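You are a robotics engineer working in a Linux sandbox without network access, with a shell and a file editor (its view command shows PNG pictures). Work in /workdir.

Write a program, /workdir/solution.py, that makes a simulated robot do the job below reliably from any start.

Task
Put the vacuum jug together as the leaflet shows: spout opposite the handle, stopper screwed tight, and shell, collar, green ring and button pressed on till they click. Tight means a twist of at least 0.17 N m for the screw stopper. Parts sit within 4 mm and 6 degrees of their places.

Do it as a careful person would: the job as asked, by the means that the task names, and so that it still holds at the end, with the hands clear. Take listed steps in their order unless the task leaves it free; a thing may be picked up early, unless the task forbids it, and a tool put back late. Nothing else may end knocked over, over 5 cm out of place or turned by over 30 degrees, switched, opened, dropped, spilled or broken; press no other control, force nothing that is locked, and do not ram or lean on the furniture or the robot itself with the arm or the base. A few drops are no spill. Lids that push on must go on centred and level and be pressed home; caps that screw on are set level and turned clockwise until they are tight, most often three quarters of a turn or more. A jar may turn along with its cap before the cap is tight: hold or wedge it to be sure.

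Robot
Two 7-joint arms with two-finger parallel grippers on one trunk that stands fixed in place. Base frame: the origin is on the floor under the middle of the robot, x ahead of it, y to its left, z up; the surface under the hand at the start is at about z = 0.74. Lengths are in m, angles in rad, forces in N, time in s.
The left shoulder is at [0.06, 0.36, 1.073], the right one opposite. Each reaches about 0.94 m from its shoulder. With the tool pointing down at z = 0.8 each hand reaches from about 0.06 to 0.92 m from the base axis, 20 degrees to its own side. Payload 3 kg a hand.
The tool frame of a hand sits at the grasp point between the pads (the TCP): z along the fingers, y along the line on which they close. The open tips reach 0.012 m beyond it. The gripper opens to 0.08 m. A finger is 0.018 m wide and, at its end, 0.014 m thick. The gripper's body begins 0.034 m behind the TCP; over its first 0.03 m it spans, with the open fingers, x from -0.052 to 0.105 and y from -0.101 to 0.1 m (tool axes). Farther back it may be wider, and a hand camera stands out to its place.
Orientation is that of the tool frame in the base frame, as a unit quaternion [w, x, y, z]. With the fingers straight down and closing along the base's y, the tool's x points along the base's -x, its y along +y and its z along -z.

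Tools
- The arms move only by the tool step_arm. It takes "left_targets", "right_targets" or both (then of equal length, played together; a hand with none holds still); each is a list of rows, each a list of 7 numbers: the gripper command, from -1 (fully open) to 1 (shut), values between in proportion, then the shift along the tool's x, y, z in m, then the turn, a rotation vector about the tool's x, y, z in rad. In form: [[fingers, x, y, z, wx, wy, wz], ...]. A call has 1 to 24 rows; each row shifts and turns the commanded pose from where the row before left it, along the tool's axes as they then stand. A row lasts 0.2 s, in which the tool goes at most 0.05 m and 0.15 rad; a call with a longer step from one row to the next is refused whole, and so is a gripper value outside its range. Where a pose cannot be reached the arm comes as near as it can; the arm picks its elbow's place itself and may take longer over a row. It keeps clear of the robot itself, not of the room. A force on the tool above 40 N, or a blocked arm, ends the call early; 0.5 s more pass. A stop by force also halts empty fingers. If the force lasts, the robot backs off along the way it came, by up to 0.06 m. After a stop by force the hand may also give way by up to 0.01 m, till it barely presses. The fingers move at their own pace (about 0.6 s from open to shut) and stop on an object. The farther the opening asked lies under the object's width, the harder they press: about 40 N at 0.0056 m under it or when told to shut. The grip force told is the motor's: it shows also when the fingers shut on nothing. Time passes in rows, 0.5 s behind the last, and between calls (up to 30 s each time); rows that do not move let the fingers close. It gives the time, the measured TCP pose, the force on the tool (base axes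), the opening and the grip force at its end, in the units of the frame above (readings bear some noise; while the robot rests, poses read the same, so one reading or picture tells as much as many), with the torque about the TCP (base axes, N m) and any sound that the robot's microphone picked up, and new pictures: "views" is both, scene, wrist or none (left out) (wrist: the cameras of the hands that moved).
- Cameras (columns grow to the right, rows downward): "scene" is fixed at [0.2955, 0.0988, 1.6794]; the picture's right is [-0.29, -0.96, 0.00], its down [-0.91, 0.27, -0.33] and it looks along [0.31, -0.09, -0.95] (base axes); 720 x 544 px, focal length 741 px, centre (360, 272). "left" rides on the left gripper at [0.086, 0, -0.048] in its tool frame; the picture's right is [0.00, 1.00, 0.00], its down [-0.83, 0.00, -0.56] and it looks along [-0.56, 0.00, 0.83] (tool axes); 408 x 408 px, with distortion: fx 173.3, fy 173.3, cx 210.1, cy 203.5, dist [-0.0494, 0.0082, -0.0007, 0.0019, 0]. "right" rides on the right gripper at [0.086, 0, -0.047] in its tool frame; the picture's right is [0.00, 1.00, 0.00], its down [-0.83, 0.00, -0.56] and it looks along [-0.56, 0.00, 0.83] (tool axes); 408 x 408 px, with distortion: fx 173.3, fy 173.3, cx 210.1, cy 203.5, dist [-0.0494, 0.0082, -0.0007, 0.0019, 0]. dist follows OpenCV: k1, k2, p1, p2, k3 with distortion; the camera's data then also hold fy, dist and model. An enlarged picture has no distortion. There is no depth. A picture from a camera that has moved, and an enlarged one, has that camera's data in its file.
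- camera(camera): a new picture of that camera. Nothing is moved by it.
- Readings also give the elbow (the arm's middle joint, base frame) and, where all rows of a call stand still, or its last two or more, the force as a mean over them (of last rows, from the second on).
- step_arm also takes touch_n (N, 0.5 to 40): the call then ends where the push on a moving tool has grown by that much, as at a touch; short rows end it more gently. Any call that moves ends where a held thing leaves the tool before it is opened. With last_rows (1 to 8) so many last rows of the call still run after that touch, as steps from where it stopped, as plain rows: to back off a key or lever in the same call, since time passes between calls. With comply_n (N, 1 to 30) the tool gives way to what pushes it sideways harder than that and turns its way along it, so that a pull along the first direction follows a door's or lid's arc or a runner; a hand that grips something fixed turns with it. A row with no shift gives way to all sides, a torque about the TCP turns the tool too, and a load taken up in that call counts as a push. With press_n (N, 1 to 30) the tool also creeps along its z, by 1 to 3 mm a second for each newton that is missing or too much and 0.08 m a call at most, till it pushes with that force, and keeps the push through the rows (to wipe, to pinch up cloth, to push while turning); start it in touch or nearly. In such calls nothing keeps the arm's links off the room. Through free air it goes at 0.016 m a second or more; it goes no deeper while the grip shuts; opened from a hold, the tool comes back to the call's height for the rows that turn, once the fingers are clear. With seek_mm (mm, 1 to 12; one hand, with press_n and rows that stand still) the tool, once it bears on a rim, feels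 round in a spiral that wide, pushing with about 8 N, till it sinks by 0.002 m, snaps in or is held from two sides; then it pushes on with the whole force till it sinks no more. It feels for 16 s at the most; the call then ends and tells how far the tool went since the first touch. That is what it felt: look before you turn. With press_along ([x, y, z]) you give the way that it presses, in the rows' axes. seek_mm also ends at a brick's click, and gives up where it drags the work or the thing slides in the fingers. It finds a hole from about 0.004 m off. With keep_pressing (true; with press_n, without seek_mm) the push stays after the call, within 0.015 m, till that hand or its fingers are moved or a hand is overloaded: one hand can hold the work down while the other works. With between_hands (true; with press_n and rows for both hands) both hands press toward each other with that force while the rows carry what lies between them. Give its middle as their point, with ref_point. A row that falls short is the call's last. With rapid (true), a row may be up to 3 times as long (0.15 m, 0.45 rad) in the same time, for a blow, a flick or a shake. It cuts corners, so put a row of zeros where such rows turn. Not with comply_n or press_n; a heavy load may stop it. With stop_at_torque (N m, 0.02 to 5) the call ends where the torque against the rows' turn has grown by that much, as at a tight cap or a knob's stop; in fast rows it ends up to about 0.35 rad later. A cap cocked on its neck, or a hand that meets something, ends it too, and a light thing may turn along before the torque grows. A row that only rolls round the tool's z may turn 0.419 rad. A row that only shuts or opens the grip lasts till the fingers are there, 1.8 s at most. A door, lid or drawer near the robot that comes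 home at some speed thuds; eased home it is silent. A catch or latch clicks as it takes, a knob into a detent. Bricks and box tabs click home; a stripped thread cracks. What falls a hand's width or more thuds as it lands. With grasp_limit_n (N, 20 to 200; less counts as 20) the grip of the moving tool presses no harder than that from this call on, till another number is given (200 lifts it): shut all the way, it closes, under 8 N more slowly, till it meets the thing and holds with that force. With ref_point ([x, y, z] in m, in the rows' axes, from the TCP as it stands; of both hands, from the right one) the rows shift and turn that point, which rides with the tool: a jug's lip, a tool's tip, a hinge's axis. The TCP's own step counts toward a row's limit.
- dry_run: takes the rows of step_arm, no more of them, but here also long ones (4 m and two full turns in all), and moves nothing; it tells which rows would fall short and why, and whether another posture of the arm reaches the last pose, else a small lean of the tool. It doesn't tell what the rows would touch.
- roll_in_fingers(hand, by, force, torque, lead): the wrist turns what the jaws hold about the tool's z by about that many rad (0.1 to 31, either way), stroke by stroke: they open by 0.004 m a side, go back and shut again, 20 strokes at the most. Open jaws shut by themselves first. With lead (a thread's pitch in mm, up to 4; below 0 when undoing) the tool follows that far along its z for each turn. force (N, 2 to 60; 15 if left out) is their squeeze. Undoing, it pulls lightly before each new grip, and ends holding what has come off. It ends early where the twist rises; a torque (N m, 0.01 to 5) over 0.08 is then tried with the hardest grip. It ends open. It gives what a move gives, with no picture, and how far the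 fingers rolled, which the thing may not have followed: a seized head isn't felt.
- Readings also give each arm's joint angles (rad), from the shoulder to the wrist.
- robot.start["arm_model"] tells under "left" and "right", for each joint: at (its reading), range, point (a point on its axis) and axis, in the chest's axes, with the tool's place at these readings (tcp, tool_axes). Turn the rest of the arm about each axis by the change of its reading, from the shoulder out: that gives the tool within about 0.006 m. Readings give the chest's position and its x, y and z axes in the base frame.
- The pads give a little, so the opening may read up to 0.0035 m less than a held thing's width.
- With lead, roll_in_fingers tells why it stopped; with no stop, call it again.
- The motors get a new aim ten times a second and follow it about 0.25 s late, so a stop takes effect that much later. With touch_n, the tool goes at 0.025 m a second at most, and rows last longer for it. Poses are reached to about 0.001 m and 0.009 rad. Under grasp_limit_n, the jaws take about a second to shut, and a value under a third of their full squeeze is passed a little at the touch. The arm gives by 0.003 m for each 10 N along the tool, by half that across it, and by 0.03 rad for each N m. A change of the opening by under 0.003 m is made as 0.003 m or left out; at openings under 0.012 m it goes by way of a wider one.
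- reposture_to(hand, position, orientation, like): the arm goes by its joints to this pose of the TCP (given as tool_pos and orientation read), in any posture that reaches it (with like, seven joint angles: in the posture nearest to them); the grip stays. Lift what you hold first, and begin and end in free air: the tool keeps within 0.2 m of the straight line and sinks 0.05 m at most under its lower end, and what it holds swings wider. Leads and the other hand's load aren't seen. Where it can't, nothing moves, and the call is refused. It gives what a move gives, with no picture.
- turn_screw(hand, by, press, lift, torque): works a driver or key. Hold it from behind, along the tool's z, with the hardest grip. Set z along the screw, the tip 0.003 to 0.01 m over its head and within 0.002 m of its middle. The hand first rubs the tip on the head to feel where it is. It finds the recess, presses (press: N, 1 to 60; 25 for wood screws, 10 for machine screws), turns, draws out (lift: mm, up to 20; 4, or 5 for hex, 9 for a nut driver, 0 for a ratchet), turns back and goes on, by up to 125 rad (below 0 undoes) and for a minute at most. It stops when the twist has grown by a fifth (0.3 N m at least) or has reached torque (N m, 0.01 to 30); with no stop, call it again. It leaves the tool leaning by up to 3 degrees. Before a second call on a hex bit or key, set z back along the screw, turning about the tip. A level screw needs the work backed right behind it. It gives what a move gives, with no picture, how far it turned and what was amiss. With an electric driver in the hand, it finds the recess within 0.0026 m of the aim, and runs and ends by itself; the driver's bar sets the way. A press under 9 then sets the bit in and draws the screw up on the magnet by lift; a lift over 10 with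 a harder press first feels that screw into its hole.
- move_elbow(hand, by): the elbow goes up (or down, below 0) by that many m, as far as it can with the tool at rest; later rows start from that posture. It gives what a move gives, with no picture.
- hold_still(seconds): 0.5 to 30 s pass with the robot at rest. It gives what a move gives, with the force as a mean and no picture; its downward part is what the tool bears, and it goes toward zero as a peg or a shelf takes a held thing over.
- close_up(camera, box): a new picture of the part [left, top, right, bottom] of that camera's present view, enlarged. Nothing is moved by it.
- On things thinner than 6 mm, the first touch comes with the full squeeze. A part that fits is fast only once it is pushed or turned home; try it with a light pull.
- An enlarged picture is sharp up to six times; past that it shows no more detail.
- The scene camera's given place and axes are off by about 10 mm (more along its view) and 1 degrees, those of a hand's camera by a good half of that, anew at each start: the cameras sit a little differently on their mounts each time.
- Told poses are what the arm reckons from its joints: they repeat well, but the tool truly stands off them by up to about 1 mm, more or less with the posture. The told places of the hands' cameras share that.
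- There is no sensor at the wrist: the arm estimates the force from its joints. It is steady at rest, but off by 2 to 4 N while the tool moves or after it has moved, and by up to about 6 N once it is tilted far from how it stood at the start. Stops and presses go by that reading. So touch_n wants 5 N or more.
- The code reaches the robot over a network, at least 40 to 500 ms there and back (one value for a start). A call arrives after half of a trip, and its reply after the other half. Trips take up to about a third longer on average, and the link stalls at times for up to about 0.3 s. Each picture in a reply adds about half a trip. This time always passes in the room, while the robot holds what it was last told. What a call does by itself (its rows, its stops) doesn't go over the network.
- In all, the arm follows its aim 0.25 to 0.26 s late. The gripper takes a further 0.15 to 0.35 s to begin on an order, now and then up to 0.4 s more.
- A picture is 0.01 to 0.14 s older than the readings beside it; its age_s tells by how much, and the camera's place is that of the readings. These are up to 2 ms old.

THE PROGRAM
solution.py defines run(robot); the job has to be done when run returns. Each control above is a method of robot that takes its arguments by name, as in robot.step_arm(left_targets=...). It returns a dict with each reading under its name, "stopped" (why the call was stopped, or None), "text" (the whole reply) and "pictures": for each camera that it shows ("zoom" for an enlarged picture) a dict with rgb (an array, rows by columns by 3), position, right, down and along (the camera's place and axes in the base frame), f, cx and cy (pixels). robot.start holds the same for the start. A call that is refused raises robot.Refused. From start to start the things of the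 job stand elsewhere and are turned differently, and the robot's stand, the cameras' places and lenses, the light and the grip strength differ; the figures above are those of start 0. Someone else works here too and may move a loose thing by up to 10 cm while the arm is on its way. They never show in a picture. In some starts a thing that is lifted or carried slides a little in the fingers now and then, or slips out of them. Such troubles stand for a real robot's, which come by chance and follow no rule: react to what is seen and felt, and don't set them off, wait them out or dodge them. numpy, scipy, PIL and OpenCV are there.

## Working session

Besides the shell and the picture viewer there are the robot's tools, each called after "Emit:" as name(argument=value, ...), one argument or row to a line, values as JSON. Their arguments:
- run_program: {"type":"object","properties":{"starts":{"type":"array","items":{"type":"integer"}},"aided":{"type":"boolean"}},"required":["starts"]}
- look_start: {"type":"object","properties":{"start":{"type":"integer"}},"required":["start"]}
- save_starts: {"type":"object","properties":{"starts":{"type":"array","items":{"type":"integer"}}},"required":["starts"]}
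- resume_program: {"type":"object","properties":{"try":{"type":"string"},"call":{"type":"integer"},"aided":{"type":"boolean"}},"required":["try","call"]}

Start 0 reads:
t: 0.0
left_tool_pos: [0.6003, 0.26, 1.0272]
left_orientation: [0.0, -0.001, 1.0, 0.0]
left_force: [0.0, 0.0, 0.0]
left_moment: [0.0, 0.0, 0.0]
left_grip_width: 0.08
left_grip_force: 0.0
left_joint angles: [0.103, 0.052, 0.08, 2.122, -0.005, 0.969, 0.187]
left_elbow: [0.157, 0.3429, 1.3839]
right_tool_pos: [0.49, -0.1922, 1.0552]
right_orientation: [0.0, 0.001, 1.0, 0.0]
right_force: [0.0, 0.0, 0.0]
right_moment: [0.0, 0.0, 0.0]
right_grip_width: 0.08
right_grip_force: 0.0
right_joint angles: [0.229, -0.241, 0.138, 2.379, 0.038, 1.004, 0.342]
right_elbow: [0.0611, -0.3481, 1.3989]
chest position: [-0.0, 0.0002, 1.0731]
chest axes: [[1.0, 0.0004, 0.0], [-0.0004, 1.0, 0.0], [0.0, 0.0, 1.0]]
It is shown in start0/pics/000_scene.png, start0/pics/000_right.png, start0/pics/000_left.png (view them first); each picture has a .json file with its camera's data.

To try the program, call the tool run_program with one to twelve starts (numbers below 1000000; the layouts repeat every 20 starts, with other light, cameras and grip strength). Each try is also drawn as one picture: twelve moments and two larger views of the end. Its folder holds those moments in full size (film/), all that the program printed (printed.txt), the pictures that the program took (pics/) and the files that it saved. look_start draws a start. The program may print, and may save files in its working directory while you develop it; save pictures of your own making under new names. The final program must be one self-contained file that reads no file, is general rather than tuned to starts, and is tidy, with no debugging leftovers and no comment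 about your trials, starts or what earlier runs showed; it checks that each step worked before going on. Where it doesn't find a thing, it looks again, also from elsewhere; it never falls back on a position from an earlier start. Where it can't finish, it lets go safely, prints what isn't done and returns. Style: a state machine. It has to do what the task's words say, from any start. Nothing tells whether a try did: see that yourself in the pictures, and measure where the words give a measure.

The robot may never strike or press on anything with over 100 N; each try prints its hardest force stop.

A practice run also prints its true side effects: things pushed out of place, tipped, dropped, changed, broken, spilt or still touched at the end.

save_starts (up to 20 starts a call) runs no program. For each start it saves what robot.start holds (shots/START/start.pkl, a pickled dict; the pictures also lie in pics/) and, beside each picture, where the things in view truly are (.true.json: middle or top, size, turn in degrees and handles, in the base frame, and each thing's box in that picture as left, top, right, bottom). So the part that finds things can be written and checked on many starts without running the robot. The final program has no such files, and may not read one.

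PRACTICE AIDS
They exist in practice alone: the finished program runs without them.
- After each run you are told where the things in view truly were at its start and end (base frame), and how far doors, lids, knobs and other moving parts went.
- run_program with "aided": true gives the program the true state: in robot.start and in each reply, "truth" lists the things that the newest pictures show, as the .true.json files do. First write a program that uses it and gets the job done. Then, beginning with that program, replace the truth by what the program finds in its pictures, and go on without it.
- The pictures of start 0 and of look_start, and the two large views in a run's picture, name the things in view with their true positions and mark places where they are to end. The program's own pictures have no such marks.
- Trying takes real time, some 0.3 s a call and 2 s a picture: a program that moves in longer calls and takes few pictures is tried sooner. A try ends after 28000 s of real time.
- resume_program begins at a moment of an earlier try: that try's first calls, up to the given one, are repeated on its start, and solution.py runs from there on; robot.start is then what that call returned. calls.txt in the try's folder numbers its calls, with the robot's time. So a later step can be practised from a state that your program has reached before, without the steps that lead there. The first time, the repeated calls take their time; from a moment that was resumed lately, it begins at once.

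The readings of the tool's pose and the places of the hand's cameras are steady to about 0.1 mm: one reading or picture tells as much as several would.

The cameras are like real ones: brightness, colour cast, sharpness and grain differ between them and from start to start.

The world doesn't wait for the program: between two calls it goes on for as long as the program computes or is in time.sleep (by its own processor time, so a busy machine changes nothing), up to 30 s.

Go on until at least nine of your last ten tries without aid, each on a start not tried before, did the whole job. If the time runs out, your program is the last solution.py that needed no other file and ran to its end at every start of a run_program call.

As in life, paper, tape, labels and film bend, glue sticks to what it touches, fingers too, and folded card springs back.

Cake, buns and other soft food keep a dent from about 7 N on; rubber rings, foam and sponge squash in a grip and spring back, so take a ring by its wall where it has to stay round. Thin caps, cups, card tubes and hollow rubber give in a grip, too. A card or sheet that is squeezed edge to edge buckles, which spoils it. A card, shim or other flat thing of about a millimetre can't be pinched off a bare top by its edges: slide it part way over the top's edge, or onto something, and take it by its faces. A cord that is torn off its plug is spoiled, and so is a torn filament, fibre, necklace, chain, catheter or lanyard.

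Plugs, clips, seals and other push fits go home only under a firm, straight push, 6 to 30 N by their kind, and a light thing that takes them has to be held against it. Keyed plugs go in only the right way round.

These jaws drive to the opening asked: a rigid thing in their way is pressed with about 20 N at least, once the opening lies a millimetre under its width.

```bash
cd /workdir; ls -laR . | head -50; cat start0/pics/*.json; nproc; free -g; python3 -c "import cv2, scipy, numpy; print(cv2.__version__, scipy.__version__, numpy.__version__)"
```

```text
.:
total 16
drwxr-xr-x  4 agent agent 4096 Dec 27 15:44 .
drwxr-xr-x 22 root  root  4096 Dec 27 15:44 ..
drwxr-xr-x  2 agent agent 4096 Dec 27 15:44 pics
drwxr-xr-x  3 agent agent 4096 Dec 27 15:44 start0

./pics:
total 8
drwxr-xr-x 2 agent agent 4096 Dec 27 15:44 .
drwxr-xr-x 4 agent agent 4096 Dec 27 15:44 ..

./start0:
total 12
drwxr-xr-x 3 agent agent 4096 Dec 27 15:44 .
drwxr-xr-x 4 agent agent 4096 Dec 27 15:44 ..
drwxr-xr-x 2 agent agent 4096 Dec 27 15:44 pics

./start0/pics:
total 1044
drwxr-xr-x 2 agent agent   4096 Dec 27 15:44 .
drwxr-xr-x 3 agent agent   4096 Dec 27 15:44 ..
-rw-r--r-- 1 agent agent    274 Jan  1  1970 000_left.json
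-rw-r--r-- 1 agent agent 210314 Jan  1  1970 000_left.png
-rw-r--r-- 1 agent agent    277 Jan  1  1970 000_right.json
-rw-r--r-- 1 agent agent 262901 Jan  1  1970 000_right.png
-rw-r--r-- 1 agent agent    197 Jan  1  1970 000_scene.json
-rw-r--r-- 1 agent agent 569287 Jan  1  1970 000_scene.png
{"position": [0.5144, 0.2599, 1.0754], "right": [-0.0011, 1.0, 0.0003], "down": [0.8275, 0.0007, 0.5614], "along": [0.5614, 0.0008, -0.8275], "f": 173.3, "cx": 210.1, "cy": 203.5, "fy": 173.3, "dist": [-0.0494, 0.0082, -0.0007, 0.0019, 0], "model": "radial", "age_s": 0.034}{"position": [0.4047, -0.1923, 1.1014], "right": [0.0013, 1.0, -0.0001], "down": [0.8274, -0.0011, 0.5616], "along": [0.5616, -0.0009, -0.8274], "f": 173.3, "cx": 210.1, "cy": 203.5, "fy": 173.3, "dist": [-0.0494, 0.0082, -0.0007, 0.0019, 0], "model": "radial", "age_s": 0.029}{"position": [0.2955, 0.0988, 1.6794], "right": [-0.2881, -0.9576, 0.0], "down": [-0.905, 0.2723, -0.3269], "along": [0.313, -0.0942, -0.9451], "f": 740.6, "cx": 360.0, "cy": 272.0, "age_s": 0.058}2
               total        used        free      shared  buff/cache   available
Mem:               3           0           3           0           0           3
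Swap:              0           0           0
4.12.0 1.16.1 2.3.5
```

View /workdir/start0/pics/000_scene.png

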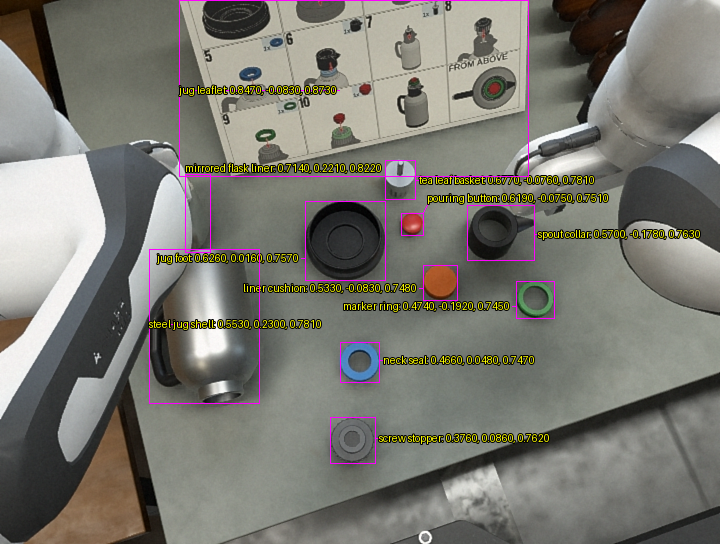

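View /workdir/start0/pics/000_right.png

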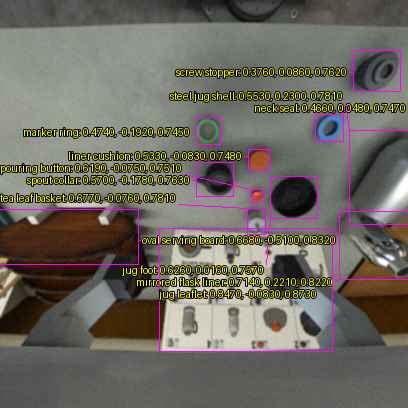

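View /workdir/start0/pics/000_left.png

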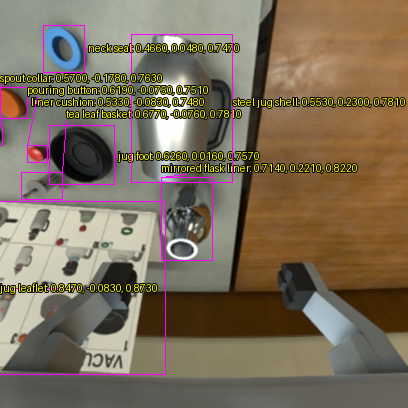

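Emit:
save_starts(
  starts=[0,1,2,3,4,5,6,7,8,9,10,11,12,13,14,15,16,17,18,19],
)

```text
shots/0: start.pkl, pics/000_scene.true.json, pics/000_right.true.json, pics/000_left.true.json
shots/1: start.pkl, pics/000_scene.true.json, pics/000_right.true.json, pics/000_left.true.json
shots/2: start.pkl, pics/000_scene.true.json, pics/000_right.true.json, pics/000_left.true.json
shots/3: start.pkl, pics/000_scene.true.json, pics/000_right.true.json, pics/000_left.true.json
shots/4: start.pkl, pics/000_scene.true.json, pics/000_right.true.json, pics/000_left.true.json
shots/5: start.pkl, pics/000_scene.true.json, pics/000_right.true.json, pics/000_left.true.json
shots/6: start.pkl, pics/000_scene.true.json, pics/000_right.true.json, pics/000_left.true.json
shots/7: start.pkl, pics/000_scene.true.json, pics/000_right.true.json, pics/000_left.true.json
shots/8: start.pkl, pics/000_scene.true.json, pics/000_right.true.json, pics/000_left.true.json
shots/9: start.pkl, pics/000_scene.true.json, pics/000_right.true.json, pics/000_left.true.json
shots/10: start.pkl, pics/000_scene.true.json, pics/000_right.true.json, pics/000_left.true.json
shots/11: start.pkl, pics/000_scene.true.json, pics/000_right.true.json, pics/000_left.true.json
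shots/12: start.pkl, pics/000_scene.true.json, pics/000_right.true.json, pics/000_left.true.json
shots/13: start.pkl, pics/000_scene.true.json, pics/000_right.true.json, pics/000_left.true.json
shots/14: start.pkl, pics/000_scene.true.json, pics/000_right.true.json, pics/000_left.true.json
shots/15: start.pkl, pics/000_scene.true.json, pics/000_right.true.json, pics/000_left.true.json
shots/16: start.pkl, pics/000_scene.true.json, pics/000_right.true.json, pics/000_left.true.json
shots/17: start.pkl, pics/000_scene.true.json, pics/000_right.true.json, pics/000_left.true.json
shots/18: start.pkl, pics/000_scene.true.json, pics/000_right.true.json, pics/000_left.true.json
shots/19: start.pkl, pics/000_scene.true.json, pics/000_right.true.json, pics/000_left.true.json
```

```bash
cd /workdir; ls shots/0 shots/0/pics; cat shots/0/pics/000_scene.true.json; echo; python3 -c "
import pickle
s=pickle.load(open('shots/0/start.pkl','rb'))
for k,v in s.items():
    if k=='pictures':
        for c,p in v.items(): print(c,{a:(b.shape if hasattr(b,'shape') and b.ndim>1 else b) for a,b in p.items()})
    else: print(k,':',v)
"
```

```text
shots/0:
pics
start.pkl

shots/0/pics:
000_left.json
000_left.png
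000_left.true.json
000_right.json
000_right.png
000_right.true.json
000_scene.json
000_scene.png
000_scene.true.json
{"time_s": 0.0, "things": [{"name": "jug foot", "centre": [0.626, 0.016, 0.757], "size": [0.105, 0.105, 0.034], "yaw": -93.0, "tilt": 0, "foot_top_z": [0.74, 0.774], "box": [305, 201, 385, 280]}, {"name": "liner cushion", "centre": [0.533, -0.083, 0.748], "size": [0.043, 0.043, 0.016], "yaw": -13.0, "tilt": 0, "foot_top_z": [0.74, 0.756], "box": [423, 265, 457, 300]}, {"name": "mirrored flask liner", "centre": [0.714, 0.221, 0.822], "size": [0.086, 0.086, 0.164], "yaw": -39.0, "tilt": 0, "foot_top_z": [0.74, 0.904], "box": [185, 174, 210, 252]}, {"name": "neck seal", "centre": [0.466, 0.048, 0.747], "size": [0.049, 0.049, 0.014], "yaw": 33.0, "tilt": 0, "foot_top_z": [0.74, 0.754], "box": [340, 342, 379, 382]}, {"name": "tea leaf basket", "centre": [0.677, -0.076, 0.781], "size": [0.039, 0.039, 0.083], "yaw": 84.0, "tilt": 0, "foot_top_z": [0.74, 0.823], "box": [385, 160, 415, 199]}, {"name": "steel jug shell", "centre": [0.553, 0.23, 0.781], "size": [0.154, 0.105, 0.168], "yaw": -96.0, "tilt": 90, "foot_top_z": [0.697, 0.864], "handles": [[0.558, 0.287, 0.749]], "box": [149, 249, 259, 403]}, {"name": "spout collar", "centre": [0.57, -0.178, 0.763], "size": [0.08, 0.06, 0.047], "yaw": -103.0, "tilt": 0, "foot_top_z": [0.74, 0.787], "box": [467, 205, 534, 260]}, {"name": "screw stopper", "centre": [0.376, 0.086, 0.762], "size": [0.052, 0.052, 0.044], "yaw": 160.0, "tilt": 0, "foot_top_z": [0.74, 0.784], "box": [330, 417, 375, 463]}, {"name": "marker ring", "centre": [0.474, -0.192, 0.745], "size": [0.047, 0.047, 0.011], "yaw": 4.0, "tilt": 0, "foot_top_z": [0.74, 0.751], "box": [516, 281, 554, 318]}, {"name": "pouring button", "centre": [0.619, -0.075, 0.751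], "size": [0.028, 0.028, 0.022], "yaw": 175.0, "tilt": 0, "foot_top_z": [0.74, 0.761], "box": [401, 213, 423, 235]}, {"name": "oval serving board", "centre": [0.668, -0.51, 0.832], "size": [0.32, 0.154, 0.018], "yaw": -90.0, "tilt": 89, "foot_top_z": [0.755, 0.909]}, {"name": "jug leaflet", "centre": [0.847, -0.083, 0.873], "size": [0.42, 0.193, 0.265], "yaw": -94.0, "tilt": 0, "foot_top_z": [0.74, 1.005], "box": [179, 0, 528, 176]}]}
stopped : None
text : t: 0.0
left_tool_pos: [0.6003, 0.26, 1.0272]
left_orientation: [0.0, -0.001, 1.0, 0.0]
left_force: [0.0, 0.0, 0.0]
left_moment: [0.0, 0.0, 0.0]
left_grip_width: 0.08
left_grip_force: 0.0
left_joint angles: [0.103, 0.052, 0.08, 2.122, -0.005, 0.969, 0.187]
left_elbow: [0.157, 0.3429, 1.3839]
right_tool_pos: [0.49, -0.1922, 1.0552]
right_orientation: [0.0, 0.001, 1.0, 0.0]
right_force: [0.0, 0.0, 0.0]
right_moment: [0.0, 0.0, 0.0]
right_grip_width: 0.08
right_grip_force: 0.0
right_joint angles: [0.229, -0.241, 0.138, 2.379, 0.038, 1.004, 0.342]
right_elbow: [0.0611, -0.3481, 1.3989]
chest position: [-0.0, 0.0002, 1.0731]
chest axes: [[1.0, 0.0004, 0.0], [-0.0004, 1.0, 0.0], [0.0, 0.0, 1.0]]
t : 0.0
left_tool_pos : [0.6003, 0.26, 1.0272]
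left_orientation : [0.0, -0.001, 1.0, 0.0]
left_force : [0.0, 0.0, 0.0]
left_moment : [0.0, 0.0, 0.0]
left_grip_width : 0.08
left_grip_force : 0.0
left_joint angles : [0.103, 0.052, 0.08, 2.122, -0.005, 0.969, 0.187]
left_elbow : [0.157, 0.3429, 1.3839]
right_tool_pos : [0.49, -0.1922, 1.0552]
right_orientation : [0.0, 0.001, 1.0, 0.0]
right_force : [0.0, 0.0, 0.0]
right_moment : [0.0, 0.0, 0.0]
right_grip_width : 0.08
right_grip_force : 0.0
right_joint angles : [0.229, -0.241, 0.138, 2.379, 0.038, 1.004, 0.342]
right_elbow : [0.0611, -0.3481, 1.3989]
chest position : [-0.0, 0.0002, 1.0731]
chest axes : [[1.0, 0.0004, 0.0], [-0.0004, 1.0, 0.0], [0.0, 0.0, 1.0]]
scene {'position': array([0.2955, 0.0988, 1.6794]), 'right': array([-0.2881, -0.9576,  0.    ]), 'down': array([-0.905 ,  0.2723, -0.3269]), 'along': array([ 0.313 , -0.0942, -0.9451]), 'f': 740.6, 'cx': 360.0, 'cy': 272.0, 'age_s': 0.058, 'rgb': (544, 720, 3)}
right {'position': array([ 0.4047, -0.1923,  1.1014]), 'right': array([ 1.3e-03,  1.0e+00, -1.0e-04]), 'down': array([ 0.8274, -0.0011,  0.5616]), 'along': array([ 0.5616, -0.0009, -0.8274]), 'f': 173.3, 'cx': 210.1, 'cy': 203.5, 'fy': 173.3, 'dist': array([-0.0494,  0.0082, -0.0007,  0.0019,  0.    ]), 'model': 'radial', 'age_s': 0.029, 'rgb': (408, 408, 3)}
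left {'position': array([0.5144, 0.2599, 1.0754]), 'right': array([-1.1e-03,  1.0e+00,  3.0e-04]), 'down': array([8.275e-01, 7.000e-04, 5.614e-01]), 'along': array([ 5.614e-01,  8.000e-04, -8.275e-01]), 'f': 173.3, 'cx': 210.1, 'cy': 203.5, 'fy': 173.3, 'dist': array([-0.0494,  0.0082, -0.0007,  0.0019,  0.    ]), 'model': 'radial', 'age_s': 0.034, 'rgb': (408, 408, 3)}
arm_model : {'left': {'at': [0.10367, 0.05253, 0.08046, 2.12162, -0.00506, 0.96813, 0.18762], 'range': [[-2.86234, 2.86234], [-1.72788, 1.72788], [-2.86234, 2.86234], [0.10472, 3.03687], [-2.86234, 2.86234], [-0.57596, 3.12414], [-3.64774, 2.07694]], 'point': [[0.06, 0.36, 0.0], [0.06, 0.36, 0.0], [0.0765, 0.3583, 0.3156], [0.1575, 0.3432, 0.3113], [0.5143, 0.2761, 0.1614], [0.5143, 0.2761, 0.1614], [0.6007, 0.2598, 0.0543]], 'axis': [[0.0, 0.0, -1.0], [0.1035, 0.9946, 0.0], [-0.0522, 0.0054, -0.9986], [0.183, 0.9831, -0.0042], [-0.8092, 0.1531, 0.5672], [0.1859, 0.9826, 0.0], [0.0005, -0.0001, 1.0]], 'slides': [False, False, False, False, False, False, False], 'tcp': [0.6006, 0.2598, -0.0457], 'tool_axes': [[-1.0, -0.0007, 0.0005], [-0.0007, 1.0, 0.0001], [-0.0005, 0.0001, -1.0]]}, 'right': {'at': [0.22777, -0.24138, 0.13806, 2.37853, 0.03927, 1.00269, 0.34278], 'range': [[-2.86234, 2.86234], [-1.72788, 1.72788], [-2.86234, 2.86234], [0.10472, 3.03687], [-2.86234, 2.86234], [-0.57596, 3.12414], [-3.64774, 2.07694]], 'point': [[0.06, -0.36, 0.0], [0.06, -0.36, 0.0], [-0.0136, -0.3771, 0.3068], [0.0611, -0.3481, 0.3264], [0.4069, -0.222, 0.1892], [0.4069, -0.222, 0.1892], [0.4898, -0.1926, 0.0822]], 'axis': [[0.0, 0.0, 1.0], [-0.2259, 0.9742, 0.0], [-0.2329, -0.054, 0.971], [-0.3539, 0.9347, -0.0329], [0.7944, 0.2818, -0.5381], [-0.3342, 0.9425, 0.0002], [-0.0002, 0.0001, -1.0]], 'slides': [False, False, False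, False, False, False, False], 'tcp': [0.4898, -0.1926, -0.0178], 'tool_axes': [[-1.0, 0.0021, 0.0002], [0.0021, 1.0, 0.0001], [-0.0002, 0.0001, -1.0]]}}
```

```bash
cd /workdir; mkdir -p v; python3 -c "
import pickle,numpy as np,cv2
for g in range(5):
    ims=[]
    for i in range(g*4,g*4+4):
        s=pickle.load(open(f'shots/{i}/start.pkl','rb'))
        im=s['pictures']['scene']['rgb'][:,:,::-1].copy()
        cv2.putText(im,str(i),(10,30),0,1,(0,255,255),2)
        ims.append(im)
    cv2.imwrite(f'v/g{g}.png',np.vstack([np.hstack(ims[:2]),np.hstack(ims[2:])]))
"
```

```text
(no output)
```

View /workdir/v/g0.png

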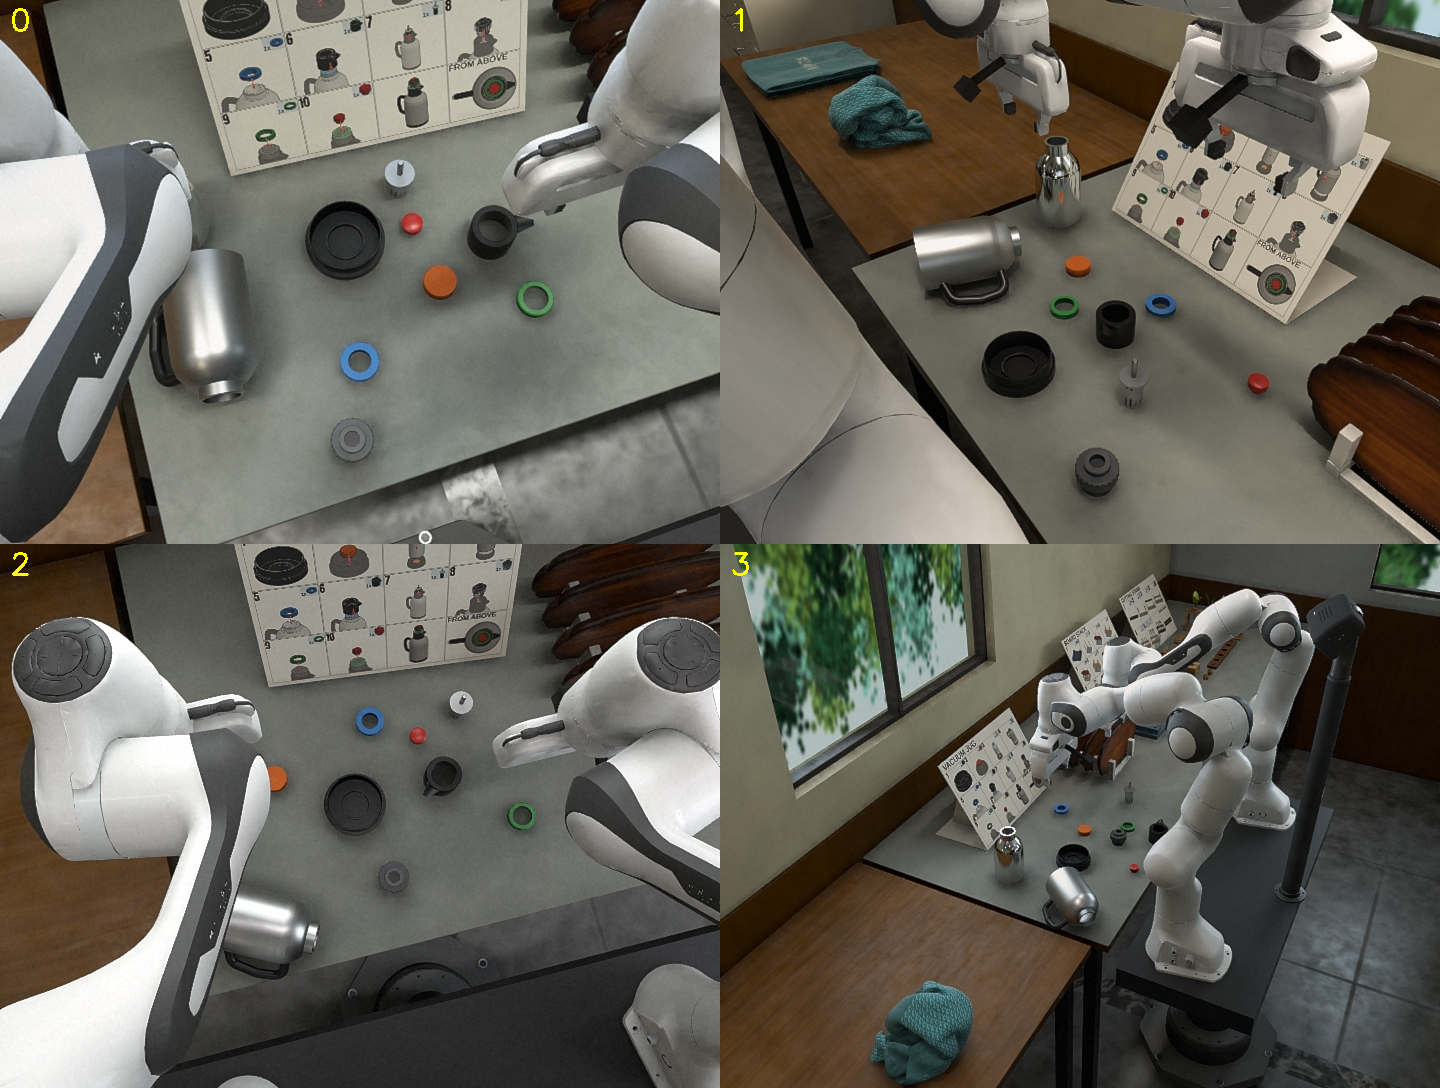

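View /workdir/v/g1.png

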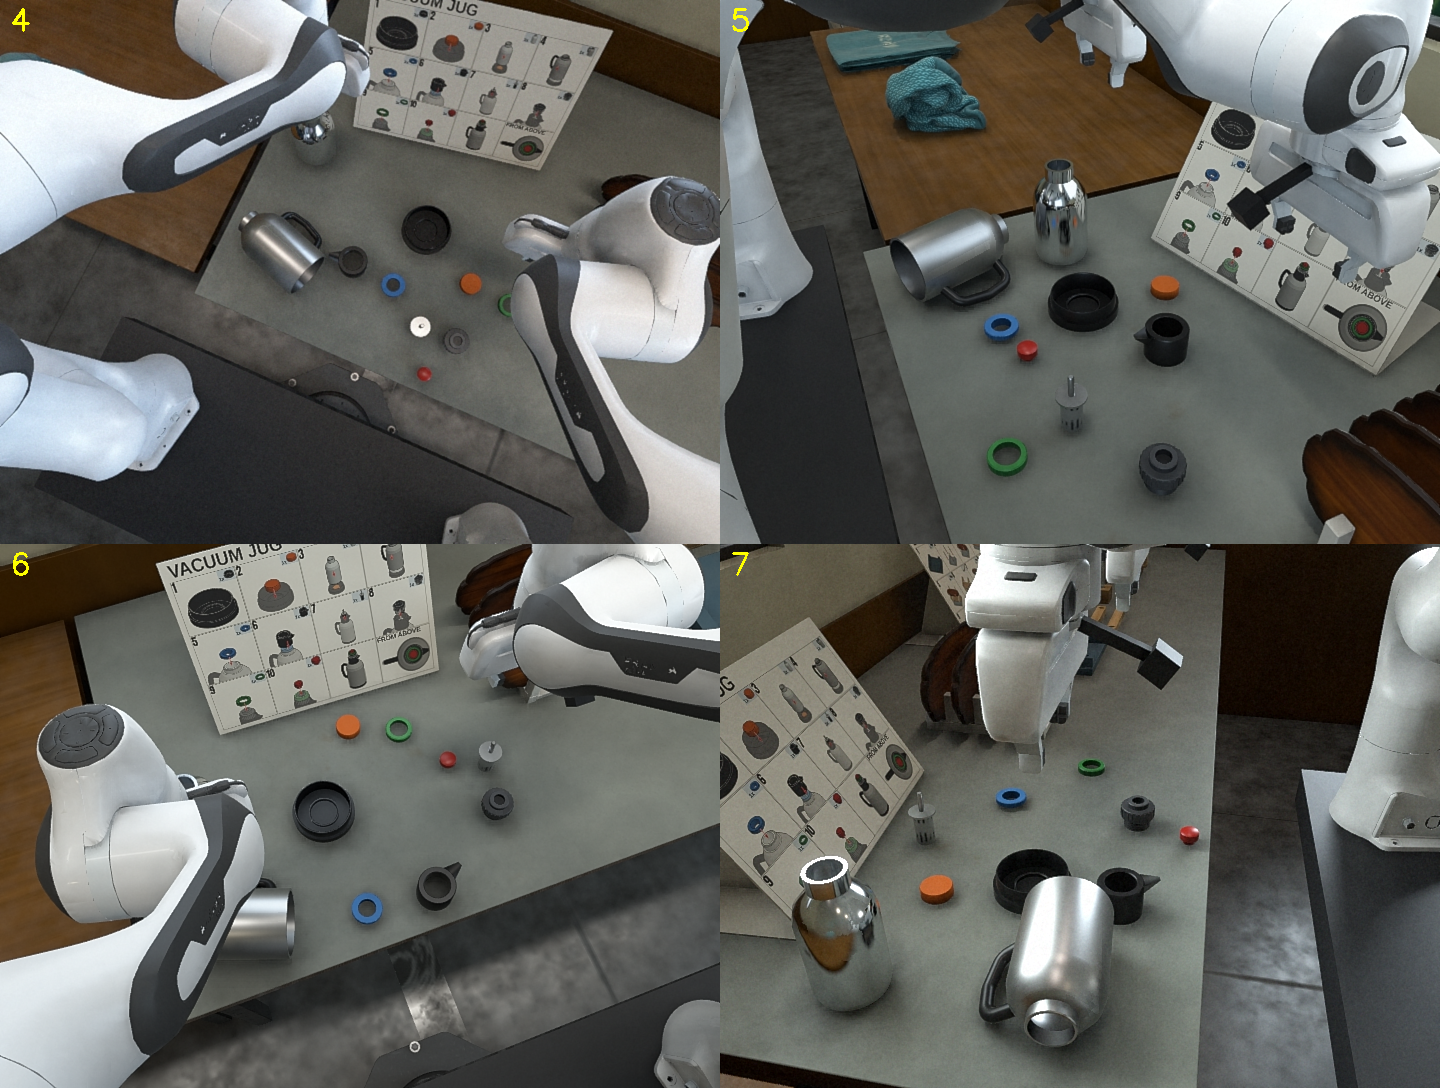

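```bash
cd /workdir; python3 -c "
import pickle,json,numpy as np
for i in range(20):
    s=pickle.load(open(f'shots/{i}/start.pkl','rb'))
    th={}
    for c in ['scene','left','right']:
        for t in json.load(open(f'shots/{i}/pics/000_{c}.true.json'))['things']: th[t['name']]=t
    sc=s['pictures']['scene']
    print(i,'cam',sc['position'].round(2),'f',sc['f'],'L',s['left_tool_pos'],'R',s['right_tool_pos'],'chest',s['chest position'])
    short={'jug foot':'foot','liner cushion':'cush','mirrored flask liner':'liner','neck seal':'seal','tea leaf basket':'bask','steel jug shell':'shell','spout collar':'col','screw stopper':'stop','marker ring':'ring','pouring button':'but','jug leaflet':'leaf'}
    print('   ',' '.join(f\"{v}({th[k]['centre'][0]:.2f},{th[k]['centre'][1]:.2f}{',%d'%th[k]['yaw'] if v in('shell','col','leaf') else ''}{',T%d'%th[k]['tilt'] if th[k]['tilt'] else ''})\" for k,v in short.items() if k in th), 'z',th['jug foot']['foot_top_z'][0])
"
```

```text
0 cam [0.3  0.1  1.68] f 740.6 L [0.6003, 0.26, 1.0272] R [0.49, -0.1922, 1.0552] chest [-0.0, 0.0002, 1.0731]
    foot(0.63,0.02) cush(0.53,-0.08) liner(0.71,0.22) seal(0.47,0.05) bask(0.68,-0.08) shell(0.55,0.23,-96,T90) col(0.57,-0.18,-103) stop(0.38,0.09) ring(0.47,-0.19) but(0.62,-0.07) leaf(0.85,-0.08,-94) z 0.74
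1 cam [ 0.04 -0.6   1.39] f 602.7 L [0.5062, 0.1888, 0.9941] R [0.5126, -0.2454, 1.0911] chest [-0.0, 0.0, 1.073]
    foot(0.32,-0.06) cush(0.53,0.08) liner(0.60,0.24) seal(0.57,-0.08) bask(0.42,-0.20) shell(0.37,0.16,72,T90) col(0.47,-0.09,-145) stop(0.30,-0.27) ring(0.45,0.01) but(0.57,-0.28) leaf(0.79,-0.01,-89) z 0.74
2 cam [0.35 0.1  1.75] f 592.6 L [0.5691, 0.2609, 1.0674] R [0.4831, -0.1987, 1.0081] chest [0.0002, 0.0001, 1.0729]
    foot(0.51,0.07) cush(0.59,0.19) liner(0.64,0.28) seal(0.65,0.01) bask(0.63,-0.14) shell(0.34,0.27,-28,T90) col(0.52,-0.08,125) stop(0.38,0.04) ring(0.43,-0.20) but(0.60,-0.06) leaf(0.83,-0.05,-96) z 0.74
3 cam [-0.33  1.74  2.16] f 747.3 L [0.4804, 0.2192, 1.0835] R [0.4844, -0.1888, 1.0324] chest [-0.0, -0.0001, 1.0728]
    foot(0.46,0.16) cush(0.49,0.01) liner(0.59,0.30) seal(0.61,-0.07) bask(0.43,-0.22) shell(0.36,0.38,-129,T90) col(0.27,-0.08,-78) stop(0.37,0.01) ring(0.38,-0.08) but(0.27,0.11) leaf(0.81,0.02,-89) z 0.74
4 cam [0.28 0.02 1.74] f 481.2 L [0.6195, 0.2509, 1.0863] R [0.5179, -0.2077, 1.0398] chest [0.0001, -0.0, 1.0729]
    foot(0.58,-0.01) cush(0.51,-0.14) liner(0.66,0.28) seal(0.44,0.01) bask(0.38,-0.07) shell(0.43,0.24,161,T90) col(0.45,0.11,100) stop(0.39,-0.15) ring(0.50,-0.23) but(0.30,-0.12) leaf(0.87,0.03,-81) z 0.74
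5 cam [ 0.19 -0.59  1.37] f 646.8 L [0.594, 0.2488, 1.0405] R [0.6325, -0.1817, 0.9853] chest [0.0001, -0.0001, 1.0731]
    foot(0.49,0.09) cush(0.62,0.07) liner(0.52,0.23) seal(0.36,0.09) bask(0.39,-0.11) shell(0.35,0.23,108,T90) col(0.55,-0.04,-179) stop(0.45,-0.22) ring(0.30,-0.12) but(0.38,0.03) leaf(0.82,0.03,-75) z 0.74
6 cam [0.21 0.11 1.71] f 613.3 L [0.5245, 0.2479, 0.992] R [0.5946, -0.2507, 1.0304] chest [-0.0, -0.0002, 1.0729]
    foot(0.61,0.05) cush(0.75,-0.04) liner(0.65,0.24) seal(0.43,0.04) bask(0.60,-0.24) shell(0.49,0.23,161,T90) col(0.42,-0.08,-68) stop(0.52,-0.22) ring(0.72,-0.13) but(0.63,-0.18) leaf(0.91,-0.04,-91) z 0.74
7 cam [0.35 0.57 1.31] f 651.5 L [0.4788, 0.0803, 1.0572] R [0.4719, -0.3925, 1.055] chest [0.0001, -0.0001, 1.0731]
    foot(0.54,-0.08) cush(0.67,-0.05) liner(0.70,0.12) seal(0.63,-0.29) bask(0.73,-0.16) shell(0.49,0.10,-174,T90) col(0.41,-0.07,-164) stop(0.43,-0.26) ring(0.53,-0.42) but(0.35,-0.23) z 0.74
8 cam [ 0.3  -0.65  1.44] f 617.9 L [0.4848, 0.2509, 1.0323] R [0.6257, -0.2284, 1.0379] chest [-0.0001, 0.0, 1.0731]
    foot(0.58,0.05) cush(0.50,-0.19) liner(0.65,0.28) seal(0.53,-0.07) bask(0.38,-0.24) shell(0.39,0.30,-81,T90) col(0.40,-0.06,-29) stop(0.57,0.18) ring(0.65,-0.13) but(0.31,-0.07) leaf(0.84,-0.07,-85) z 0.74
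9 cam [0.23 0.06 1.75] f 671.3 L [0.5072, 0.3681, 1.0731] R [0.5787, -0.2103, 0.987] chest [-0.0, -0.0001, 1.073]
    foot(0.52,0.15) cush(0.67,-0.09) liner(0.65,0.26) seal(0.46,-0.12) bask(0.56,0.04) shell(0.50,0.32,175,T90) col(0.47,-0.23,158) stop(0.49,0.02) ring(0.40,0.10) but(0.38,-0.10) leaf(0.88,0.07,-85) z 0.74
10 cam [-0.15  0.33  1.9 ] f 747.3 L [0.5179, 0.2156, 1.0195] R [0.5195, -0.303, 1.0529] chest [0.0002, -0.0001, 1.073]
    foot(0.55,-0.09) cush(0.39,-0.01) liner(0.56,0.14) seal(0.34,-0.24) bask(0.48,0.03) shell(0.39,0.15,76,T90) col(0.35,-0.10,-174) stop(0.43,-0.24) ring(0.66,0.01) but(0.61,-0.25) z 0.74
11 cam [ 0.19 -0.62  1.39] f 615.1 L [0.4912, 0.2053, 1.0434] R [0.5808, -0.2787, 1.0284] chest [-0.0, -0.0001, 1.0733]
    foot(0.46,0.01) cush(0.59,0.02) liner(0.56,0.18) seal(0.37,-0.27) bask(0.59,-0.06) shell(0.32,0.13,154,T90) col(0.46,-0.15,28) stop(0.32,-0.11) ring(0.59,-0.18) but(0.54,-0.27) leaf(0.78,-0.11,-94) z 0.74
12 cam [ 0.08 -0.61  1.33] f 653.5 L [0.5405, 0.234, 1.0761] R [0.5362, -0.2995, 1.0842] chest [0.0002, -0.0001, 1.073]
    foot(0.45,0.05) cush(0.55,-0.30) liner(0.61,0.18) seal(0.60,0.05) bask(0.46,-0.18) shell(0.43,0.20,-31) col(0.44,-0.10,-171) stop(0.27,0.04) ring(0.27,-0.08) but(0.33,-0.22) leaf(0.79,0.04,-91) z 0.74
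13 cam [ 0.14 -0.05  1.75] f 601.1 L [0.6656, 0.1479, 1.0061] R [0.5428, -0.3427, 1.0671] chest [-0.0, -0.0002, 1.0729]
    foot(0.54,-0.10) cush(0.59,-0.22) liner(0.66,0.14) seal(0.54,0.08) bask(0.46,-0.28) shell(0.44,0.28,26,T90) col(0.39,0.02,177) stop(0.43,-0.13) ring(0.65,-0.12) but(0.73,-0.02) leaf(0.92,0.02,-78) z 0.74
14 cam [0.15 0.02 1.73] f 544.4 L [0.5373, 0.1964, 1.0524] R [0.5513, -0.259, 1.0305] chest [0.0002, -0.0, 1.0731]
    foot(0.47,0.01) cush(0.48,-0.13) liner(0.56,0.19) seal(0.42,-0.21) bask(0.36,-0.13) shell(0.31,0.20,13,T90) col(0.32,0.00,-46) stop(0.40,-0.31) ring(0.28,-0.11) but(0.62,0.01) leaf(0.82,-0.06,-89) z 0.74
15 cam [0.29 0.18 1.7 ] f 598.5 L [0.5467, 0.2665, 0.9979] R [0.5493, -0.1515, 1.064] chest [-0.0001, 0.0, 1.073]
    foot(0.61,0.13) cush(0.68,-0.08) liner(0.62,0.28) seal(0.58,-0.15) bask(0.64,0.02) shell(0.39,0.25,32,T90) col(0.47,0.01,36) stop(0.44,0.12) ring(0.47,-0.14) but(0.37,0.04) leaf(0.84,0.05,-85) z 0.74
16 cam [0.5  0.78 1.41] f 734.9 L [0.5427, 0.1595, 1.0031] R [0.519, -0.2435, 1.0609] chest [-0.0, -0.0002, 1.0729]
    foot(0.56,0.07) cush(0.33,0.07) liner(0.61,0.23) seal(0.43,0.09) bask(0.40,-0.23) shell(0.44,0.31,-83,T90) col(0.62,-0.23,-152) stop(0.60,-0.08) ring(0.48,-0.05) but(0.47,-0.13) leaf(0.84,-0.02,-102) z 0.74
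17 cam [0.37 0.09 1.72] f 642.8 L [0.6226, 0.3184, 1.0768] R [0.5358, -0.2064, 1.0032] chest [0.0, 0.0002, 1.0729]
    foot(0.67,0.15) cush(0.55,0.07) liner(0.67,0.31) seal(0.66,-0.13) bask(0.45,-0.17) shell(0.49,0.26,170,T90) col(0.56,-0.06,61) stop(0.41,0.00) ring(0.56,-0.24) but(0.38,0.13) z 0.74
18 cam [ 0.07 -0.67  1.32] f 623.8 L [0.5918, 0.1693, 1.0805] R [0.5857, -0.3222, 1.0899] chest [0.0001, -0.0001, 1.073]
    foot(0.46,-0.02) cush(0.43,-0.17) liner(0.50,0.18) seal(0.56,-0.28) bask(0.36,-0.20) shell(0.35,0.20,174,T90) col(0.54,-0.16,125) stop(0.30,0.06) ring(0.33,-0.28) but(0.25,-0.24) leaf(0.82,-0.07,-82) z 0.74
19 cam [0.12 1.04 1.27] f 747.3 L [0.4797, 0.0726, 1.0466] R [0.4669, -0.3714, 0.9962] chest [0.0, -0.0001, 1.0729]
    foot(0.33,0.01) cush(0.46,-0.07) liner(0.47,0.04) seal(0.59,-0.01) bask(0.50,-0.26) shell(0.39,0.21,171,T90) col(0.38,-0.20,-103) stop(0.49,-0.16) ring(0.36,-0.11) but(0.42,-0.29) leaf(0.75,-0.02,-93) z 0.74
```

```bash
cd /workdir; cat > solution.py <<'E'
import numpy as np, cv2
def run(robot):
    boxes={'l1':[365,0,495,98],'l2':[485,20,615,118],'l3':[350,60,480,158],'l4':[455,80,585,178]}
    for k,b in boxes.items():
        r=robot.close_up(camera='scene',box=b)
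        print(k,r['text'],{a:(v.shape if a=='rgb' else v) for a,v in r['pictures']['zoom'].items()})
    r=robot.close_up(camera='right',box=[140,220,340,400])
    print(r['text'],{a:(v.shape if a=='rgb' else v) for a,v in r['pictures']['zoom'].items()})
    print([m for m in dir(robot)])
E
```

```text
(no output)
```

Emit:
run_program(
  starts=[4],
  aided=true,
)

```text
start 4: the program ran to its end; ended at 0 s after 5 calls; force stops 0; side effects: none; picture: runs/002_start4/film.png
truly, at the start (base frame, m): jug foot middle [0.581, -0.014, 0.757], turned 45.0 degrees; liner cushion middle [0.51, -0.142, 0.748], turned 13.0 degrees; mirrored flask liner middle [0.658, 0.276, 0.822], turned -121.0 degrees; neck seal middle [0.443, 0.005, 0.747], turned 134.0 degrees; tea leaf basket middle [0.382, -0.075, 0.781], turned -144.0 degrees; steel jug shell middle [0.434, 0.242, 0.781], turned 161.0 degrees; spout collar middle [0.451, 0.11, 0.763], turned 100.0 degrees; screw stopper middle [0.386, -0.154, 0.762], turned -144.0 degrees; marker ring middle [0.501, -0.233, 0.745], turned 21.0 degrees; pouring button middle [0.301, -0.121, 0.751], turned -99.0 degrees; oval serving board middle [0.618, -0.46, 0.832], turned -90.0 degrees; oval serving board middle [0.676, -0.46, 0.832], turned -90.0 degrees; oval serving board middle [0.734, -0.46, 0.832], turned -90.0 degrees; board holder middle [0.704, -0.46, 0.777], turned -90.0 degrees; jug leaflet middle [0.866, 0.031, 0.873], turned -81.0 degrees; oval serving board middle [0.792, -0.46, 0.832], turned -90.0 degrees
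truly, at the end (base frame, m): jug foot middle [0.581, -0.014, 0.757], turned 45.0 degrees; liner cushion middle [0.51, -0.142, 0.748], turned 13.0 degrees; mirrored flask liner middle [0.658, 0.276, 0.822], turned -121.0 degrees; neck seal middle [0.443, 0.005, 0.747], turned 134.0 degrees; tea leaf basket middle [0.382, -0.075, 0.781], turned -144.0 degrees; steel jug shell middle [0.434, 0.242, 0.781], turned 161.0 degrees; spout collar middle [0.451, 0.11, 0.763], turned 100.0 degrees; screw stopper middle [0.386, -0.154, 0.762], turned -144.0 degrees; marker ring middle [0.501, -0.233, 0.745], turned 21.0 degrees; pouring button middle [0.301, -0.121, 0.751], turned -99.0 degrees; oval serving board middle [0.618, -0.46, 0.832], turned -90.0 degrees; oval serving board middle [0.676, -0.46, 0.832], turned -90.0 degrees; oval serving board middle [0.734, -0.46, 0.832], turned -90.0 degrees; board holder middle [0.704, -0.46, 0.777], turned -90.0 degrees; jug leaflet middle [0.866, 0.031, 0.873], turned -81.0 degrees; oval serving board middle [0.792, -0.46, 0.832], turned -90.0 degrees
l1 5.54 times; it has an f, cx and cy of its own {'position': array([0.2844, 0.016 , 1.7381]), 'right': array([ 0.3927, -0.9197,  0.    ]), 'down': array([-0.9047, -0.3863, -0.1796]), 'along': array([ 0.1652,  0.0705, -0.9837]), 'f': 2665.2, 'cx': -27.7, 'cy': 1506.5, 'age_s': 0.112, 'rgb': (544, 720, 3)}
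l2 5.54 times; it has an f, cx and cy of its own {'position': array([0.2844, 0.016 , 1.7381]), 'right': array([ 0.3927, -0.9197,  0.    ]), 'down': array([-0.9047, -0.3863, -0.1796]), 'along': array([ 0.1652,  0.0705, -0.9837]), 'f': 2665.2, 'cx': -692.3, 'cy': 1396.3, 'age_s': 0.079, 'rgb': (544, 720, 3)}
l3 5.54 times; it has an f, cx and cy of its own {'position': array([0.2844, 0.016 , 1.7381]), 'right': array([ 0.3927, -0.9197,  0.    ]), 'down': array([-0.9047, -0.3863, -0.1796]), 'along': array([ 0.1652,  0.0705, -0.9837]), 'f': 2665.2, 'cx': 55.4, 'cy': 1174.8, 'age_s': 0.102, 'rgb': (544, 720, 3)}
l4 5.54 times; it has an f, cx and cy of its own {'position': array([0.2844, 0.016 , 1.7381]), 'right': array([ 0.3927, -0.9197,  0.    ]), 'down': array([-0.9047, -0.3863, -0.1796]), 'along': array([ 0.1652,  0.0705, -0.9837]), 'f': 2665.2, 'cx': -526.2, 'cy': 1064.0, 'age_s': 0.06, 'rgb': (544, 720, 3)}
1.91 times; it has an f, cx and cy of its own {'position': array([ 0.4321, -0.2069,  1.0859]), 'right': array([ 1.8e-03,  1.0e+00, -1.0e-04]), 'down': array([ 0.8273, -0.0015,  0.5618]), 'along': array([ 0.5618, -0.001 , -0.8273]), 'f': 330.8, 'cx': 143.7, 'cy': -13.1, 'age_s': 0.026, 'rgb': (408, 408, 3)}
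['Refused', '__class__', '__delattr__', '__dict__', '__dir__', '__doc__', '__eq__', '__firstlineno__', '__format__', '__ge__', '__getattr__', '__getattribute__', '__getstate__', '__gt__', '__hash__', '__init__', '__init_subclass__', '__le__', '__lt__', '__module__', '__ne__', '__new__', '__reduce__', '__reduce_ex__', '__repr__', '__setattr__', '__sizeof__', '__static_attributes__', '__str__', '__subclasshook__', '__weakref__', '_answer', '_n', 'start']
```

```bash
cd /workdir; ls -R runs/002_start4; cat runs/002_start4/calls.txt; python3 -c "
import cv2,numpy as np,glob
f=sorted(glob.glob('runs/002_start4/pics/*zoom*.png'));print(f)
ims=[cv2.imread(x) for x in f[:4]]
cv2.imwrite('v/a.png',np.vstack([np.hstack(ims[:2]),np.hstack(ims[2:])]))"
```

```text
runs/002_start4:
calls.txt
film
film.png
pics
printed.txt
solution.py

runs/002_start4/film:
00_0s.png
01_0s.png
02_0s.png
03_0s.png
04_0s.png
05_0s.png
06_0s.png
07_0s.png
08_0s.png
09_0s.png
10_0s.png
11_0s.png

runs/002_start4/pics:
000_left.json
000_left.png
000_right.json
000_right.png
000_scene.json
000_scene.png
001_zoom.json
001_zoom.png
002_zoom.json
002_zoom.png
003_zoom.json
003_zoom.png
004_zoom.json
004_zoom.png
005_zoom.json
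005_zoom.png
1 0.1 s close_up
2 0.2 s close_up
3 0.2 s close_up
4 0.3 s close_up
5 0.4 s close_up
['runs/002_start4/pics/001_zoom.png', 'runs/002_start4/pics/002_zoom.png', 'runs/002_start4/pics/003_zoom.png', 'runs/002_start4/pics/004_zoom.png', 'runs/002_start4/pics/005_zoom.png']
```

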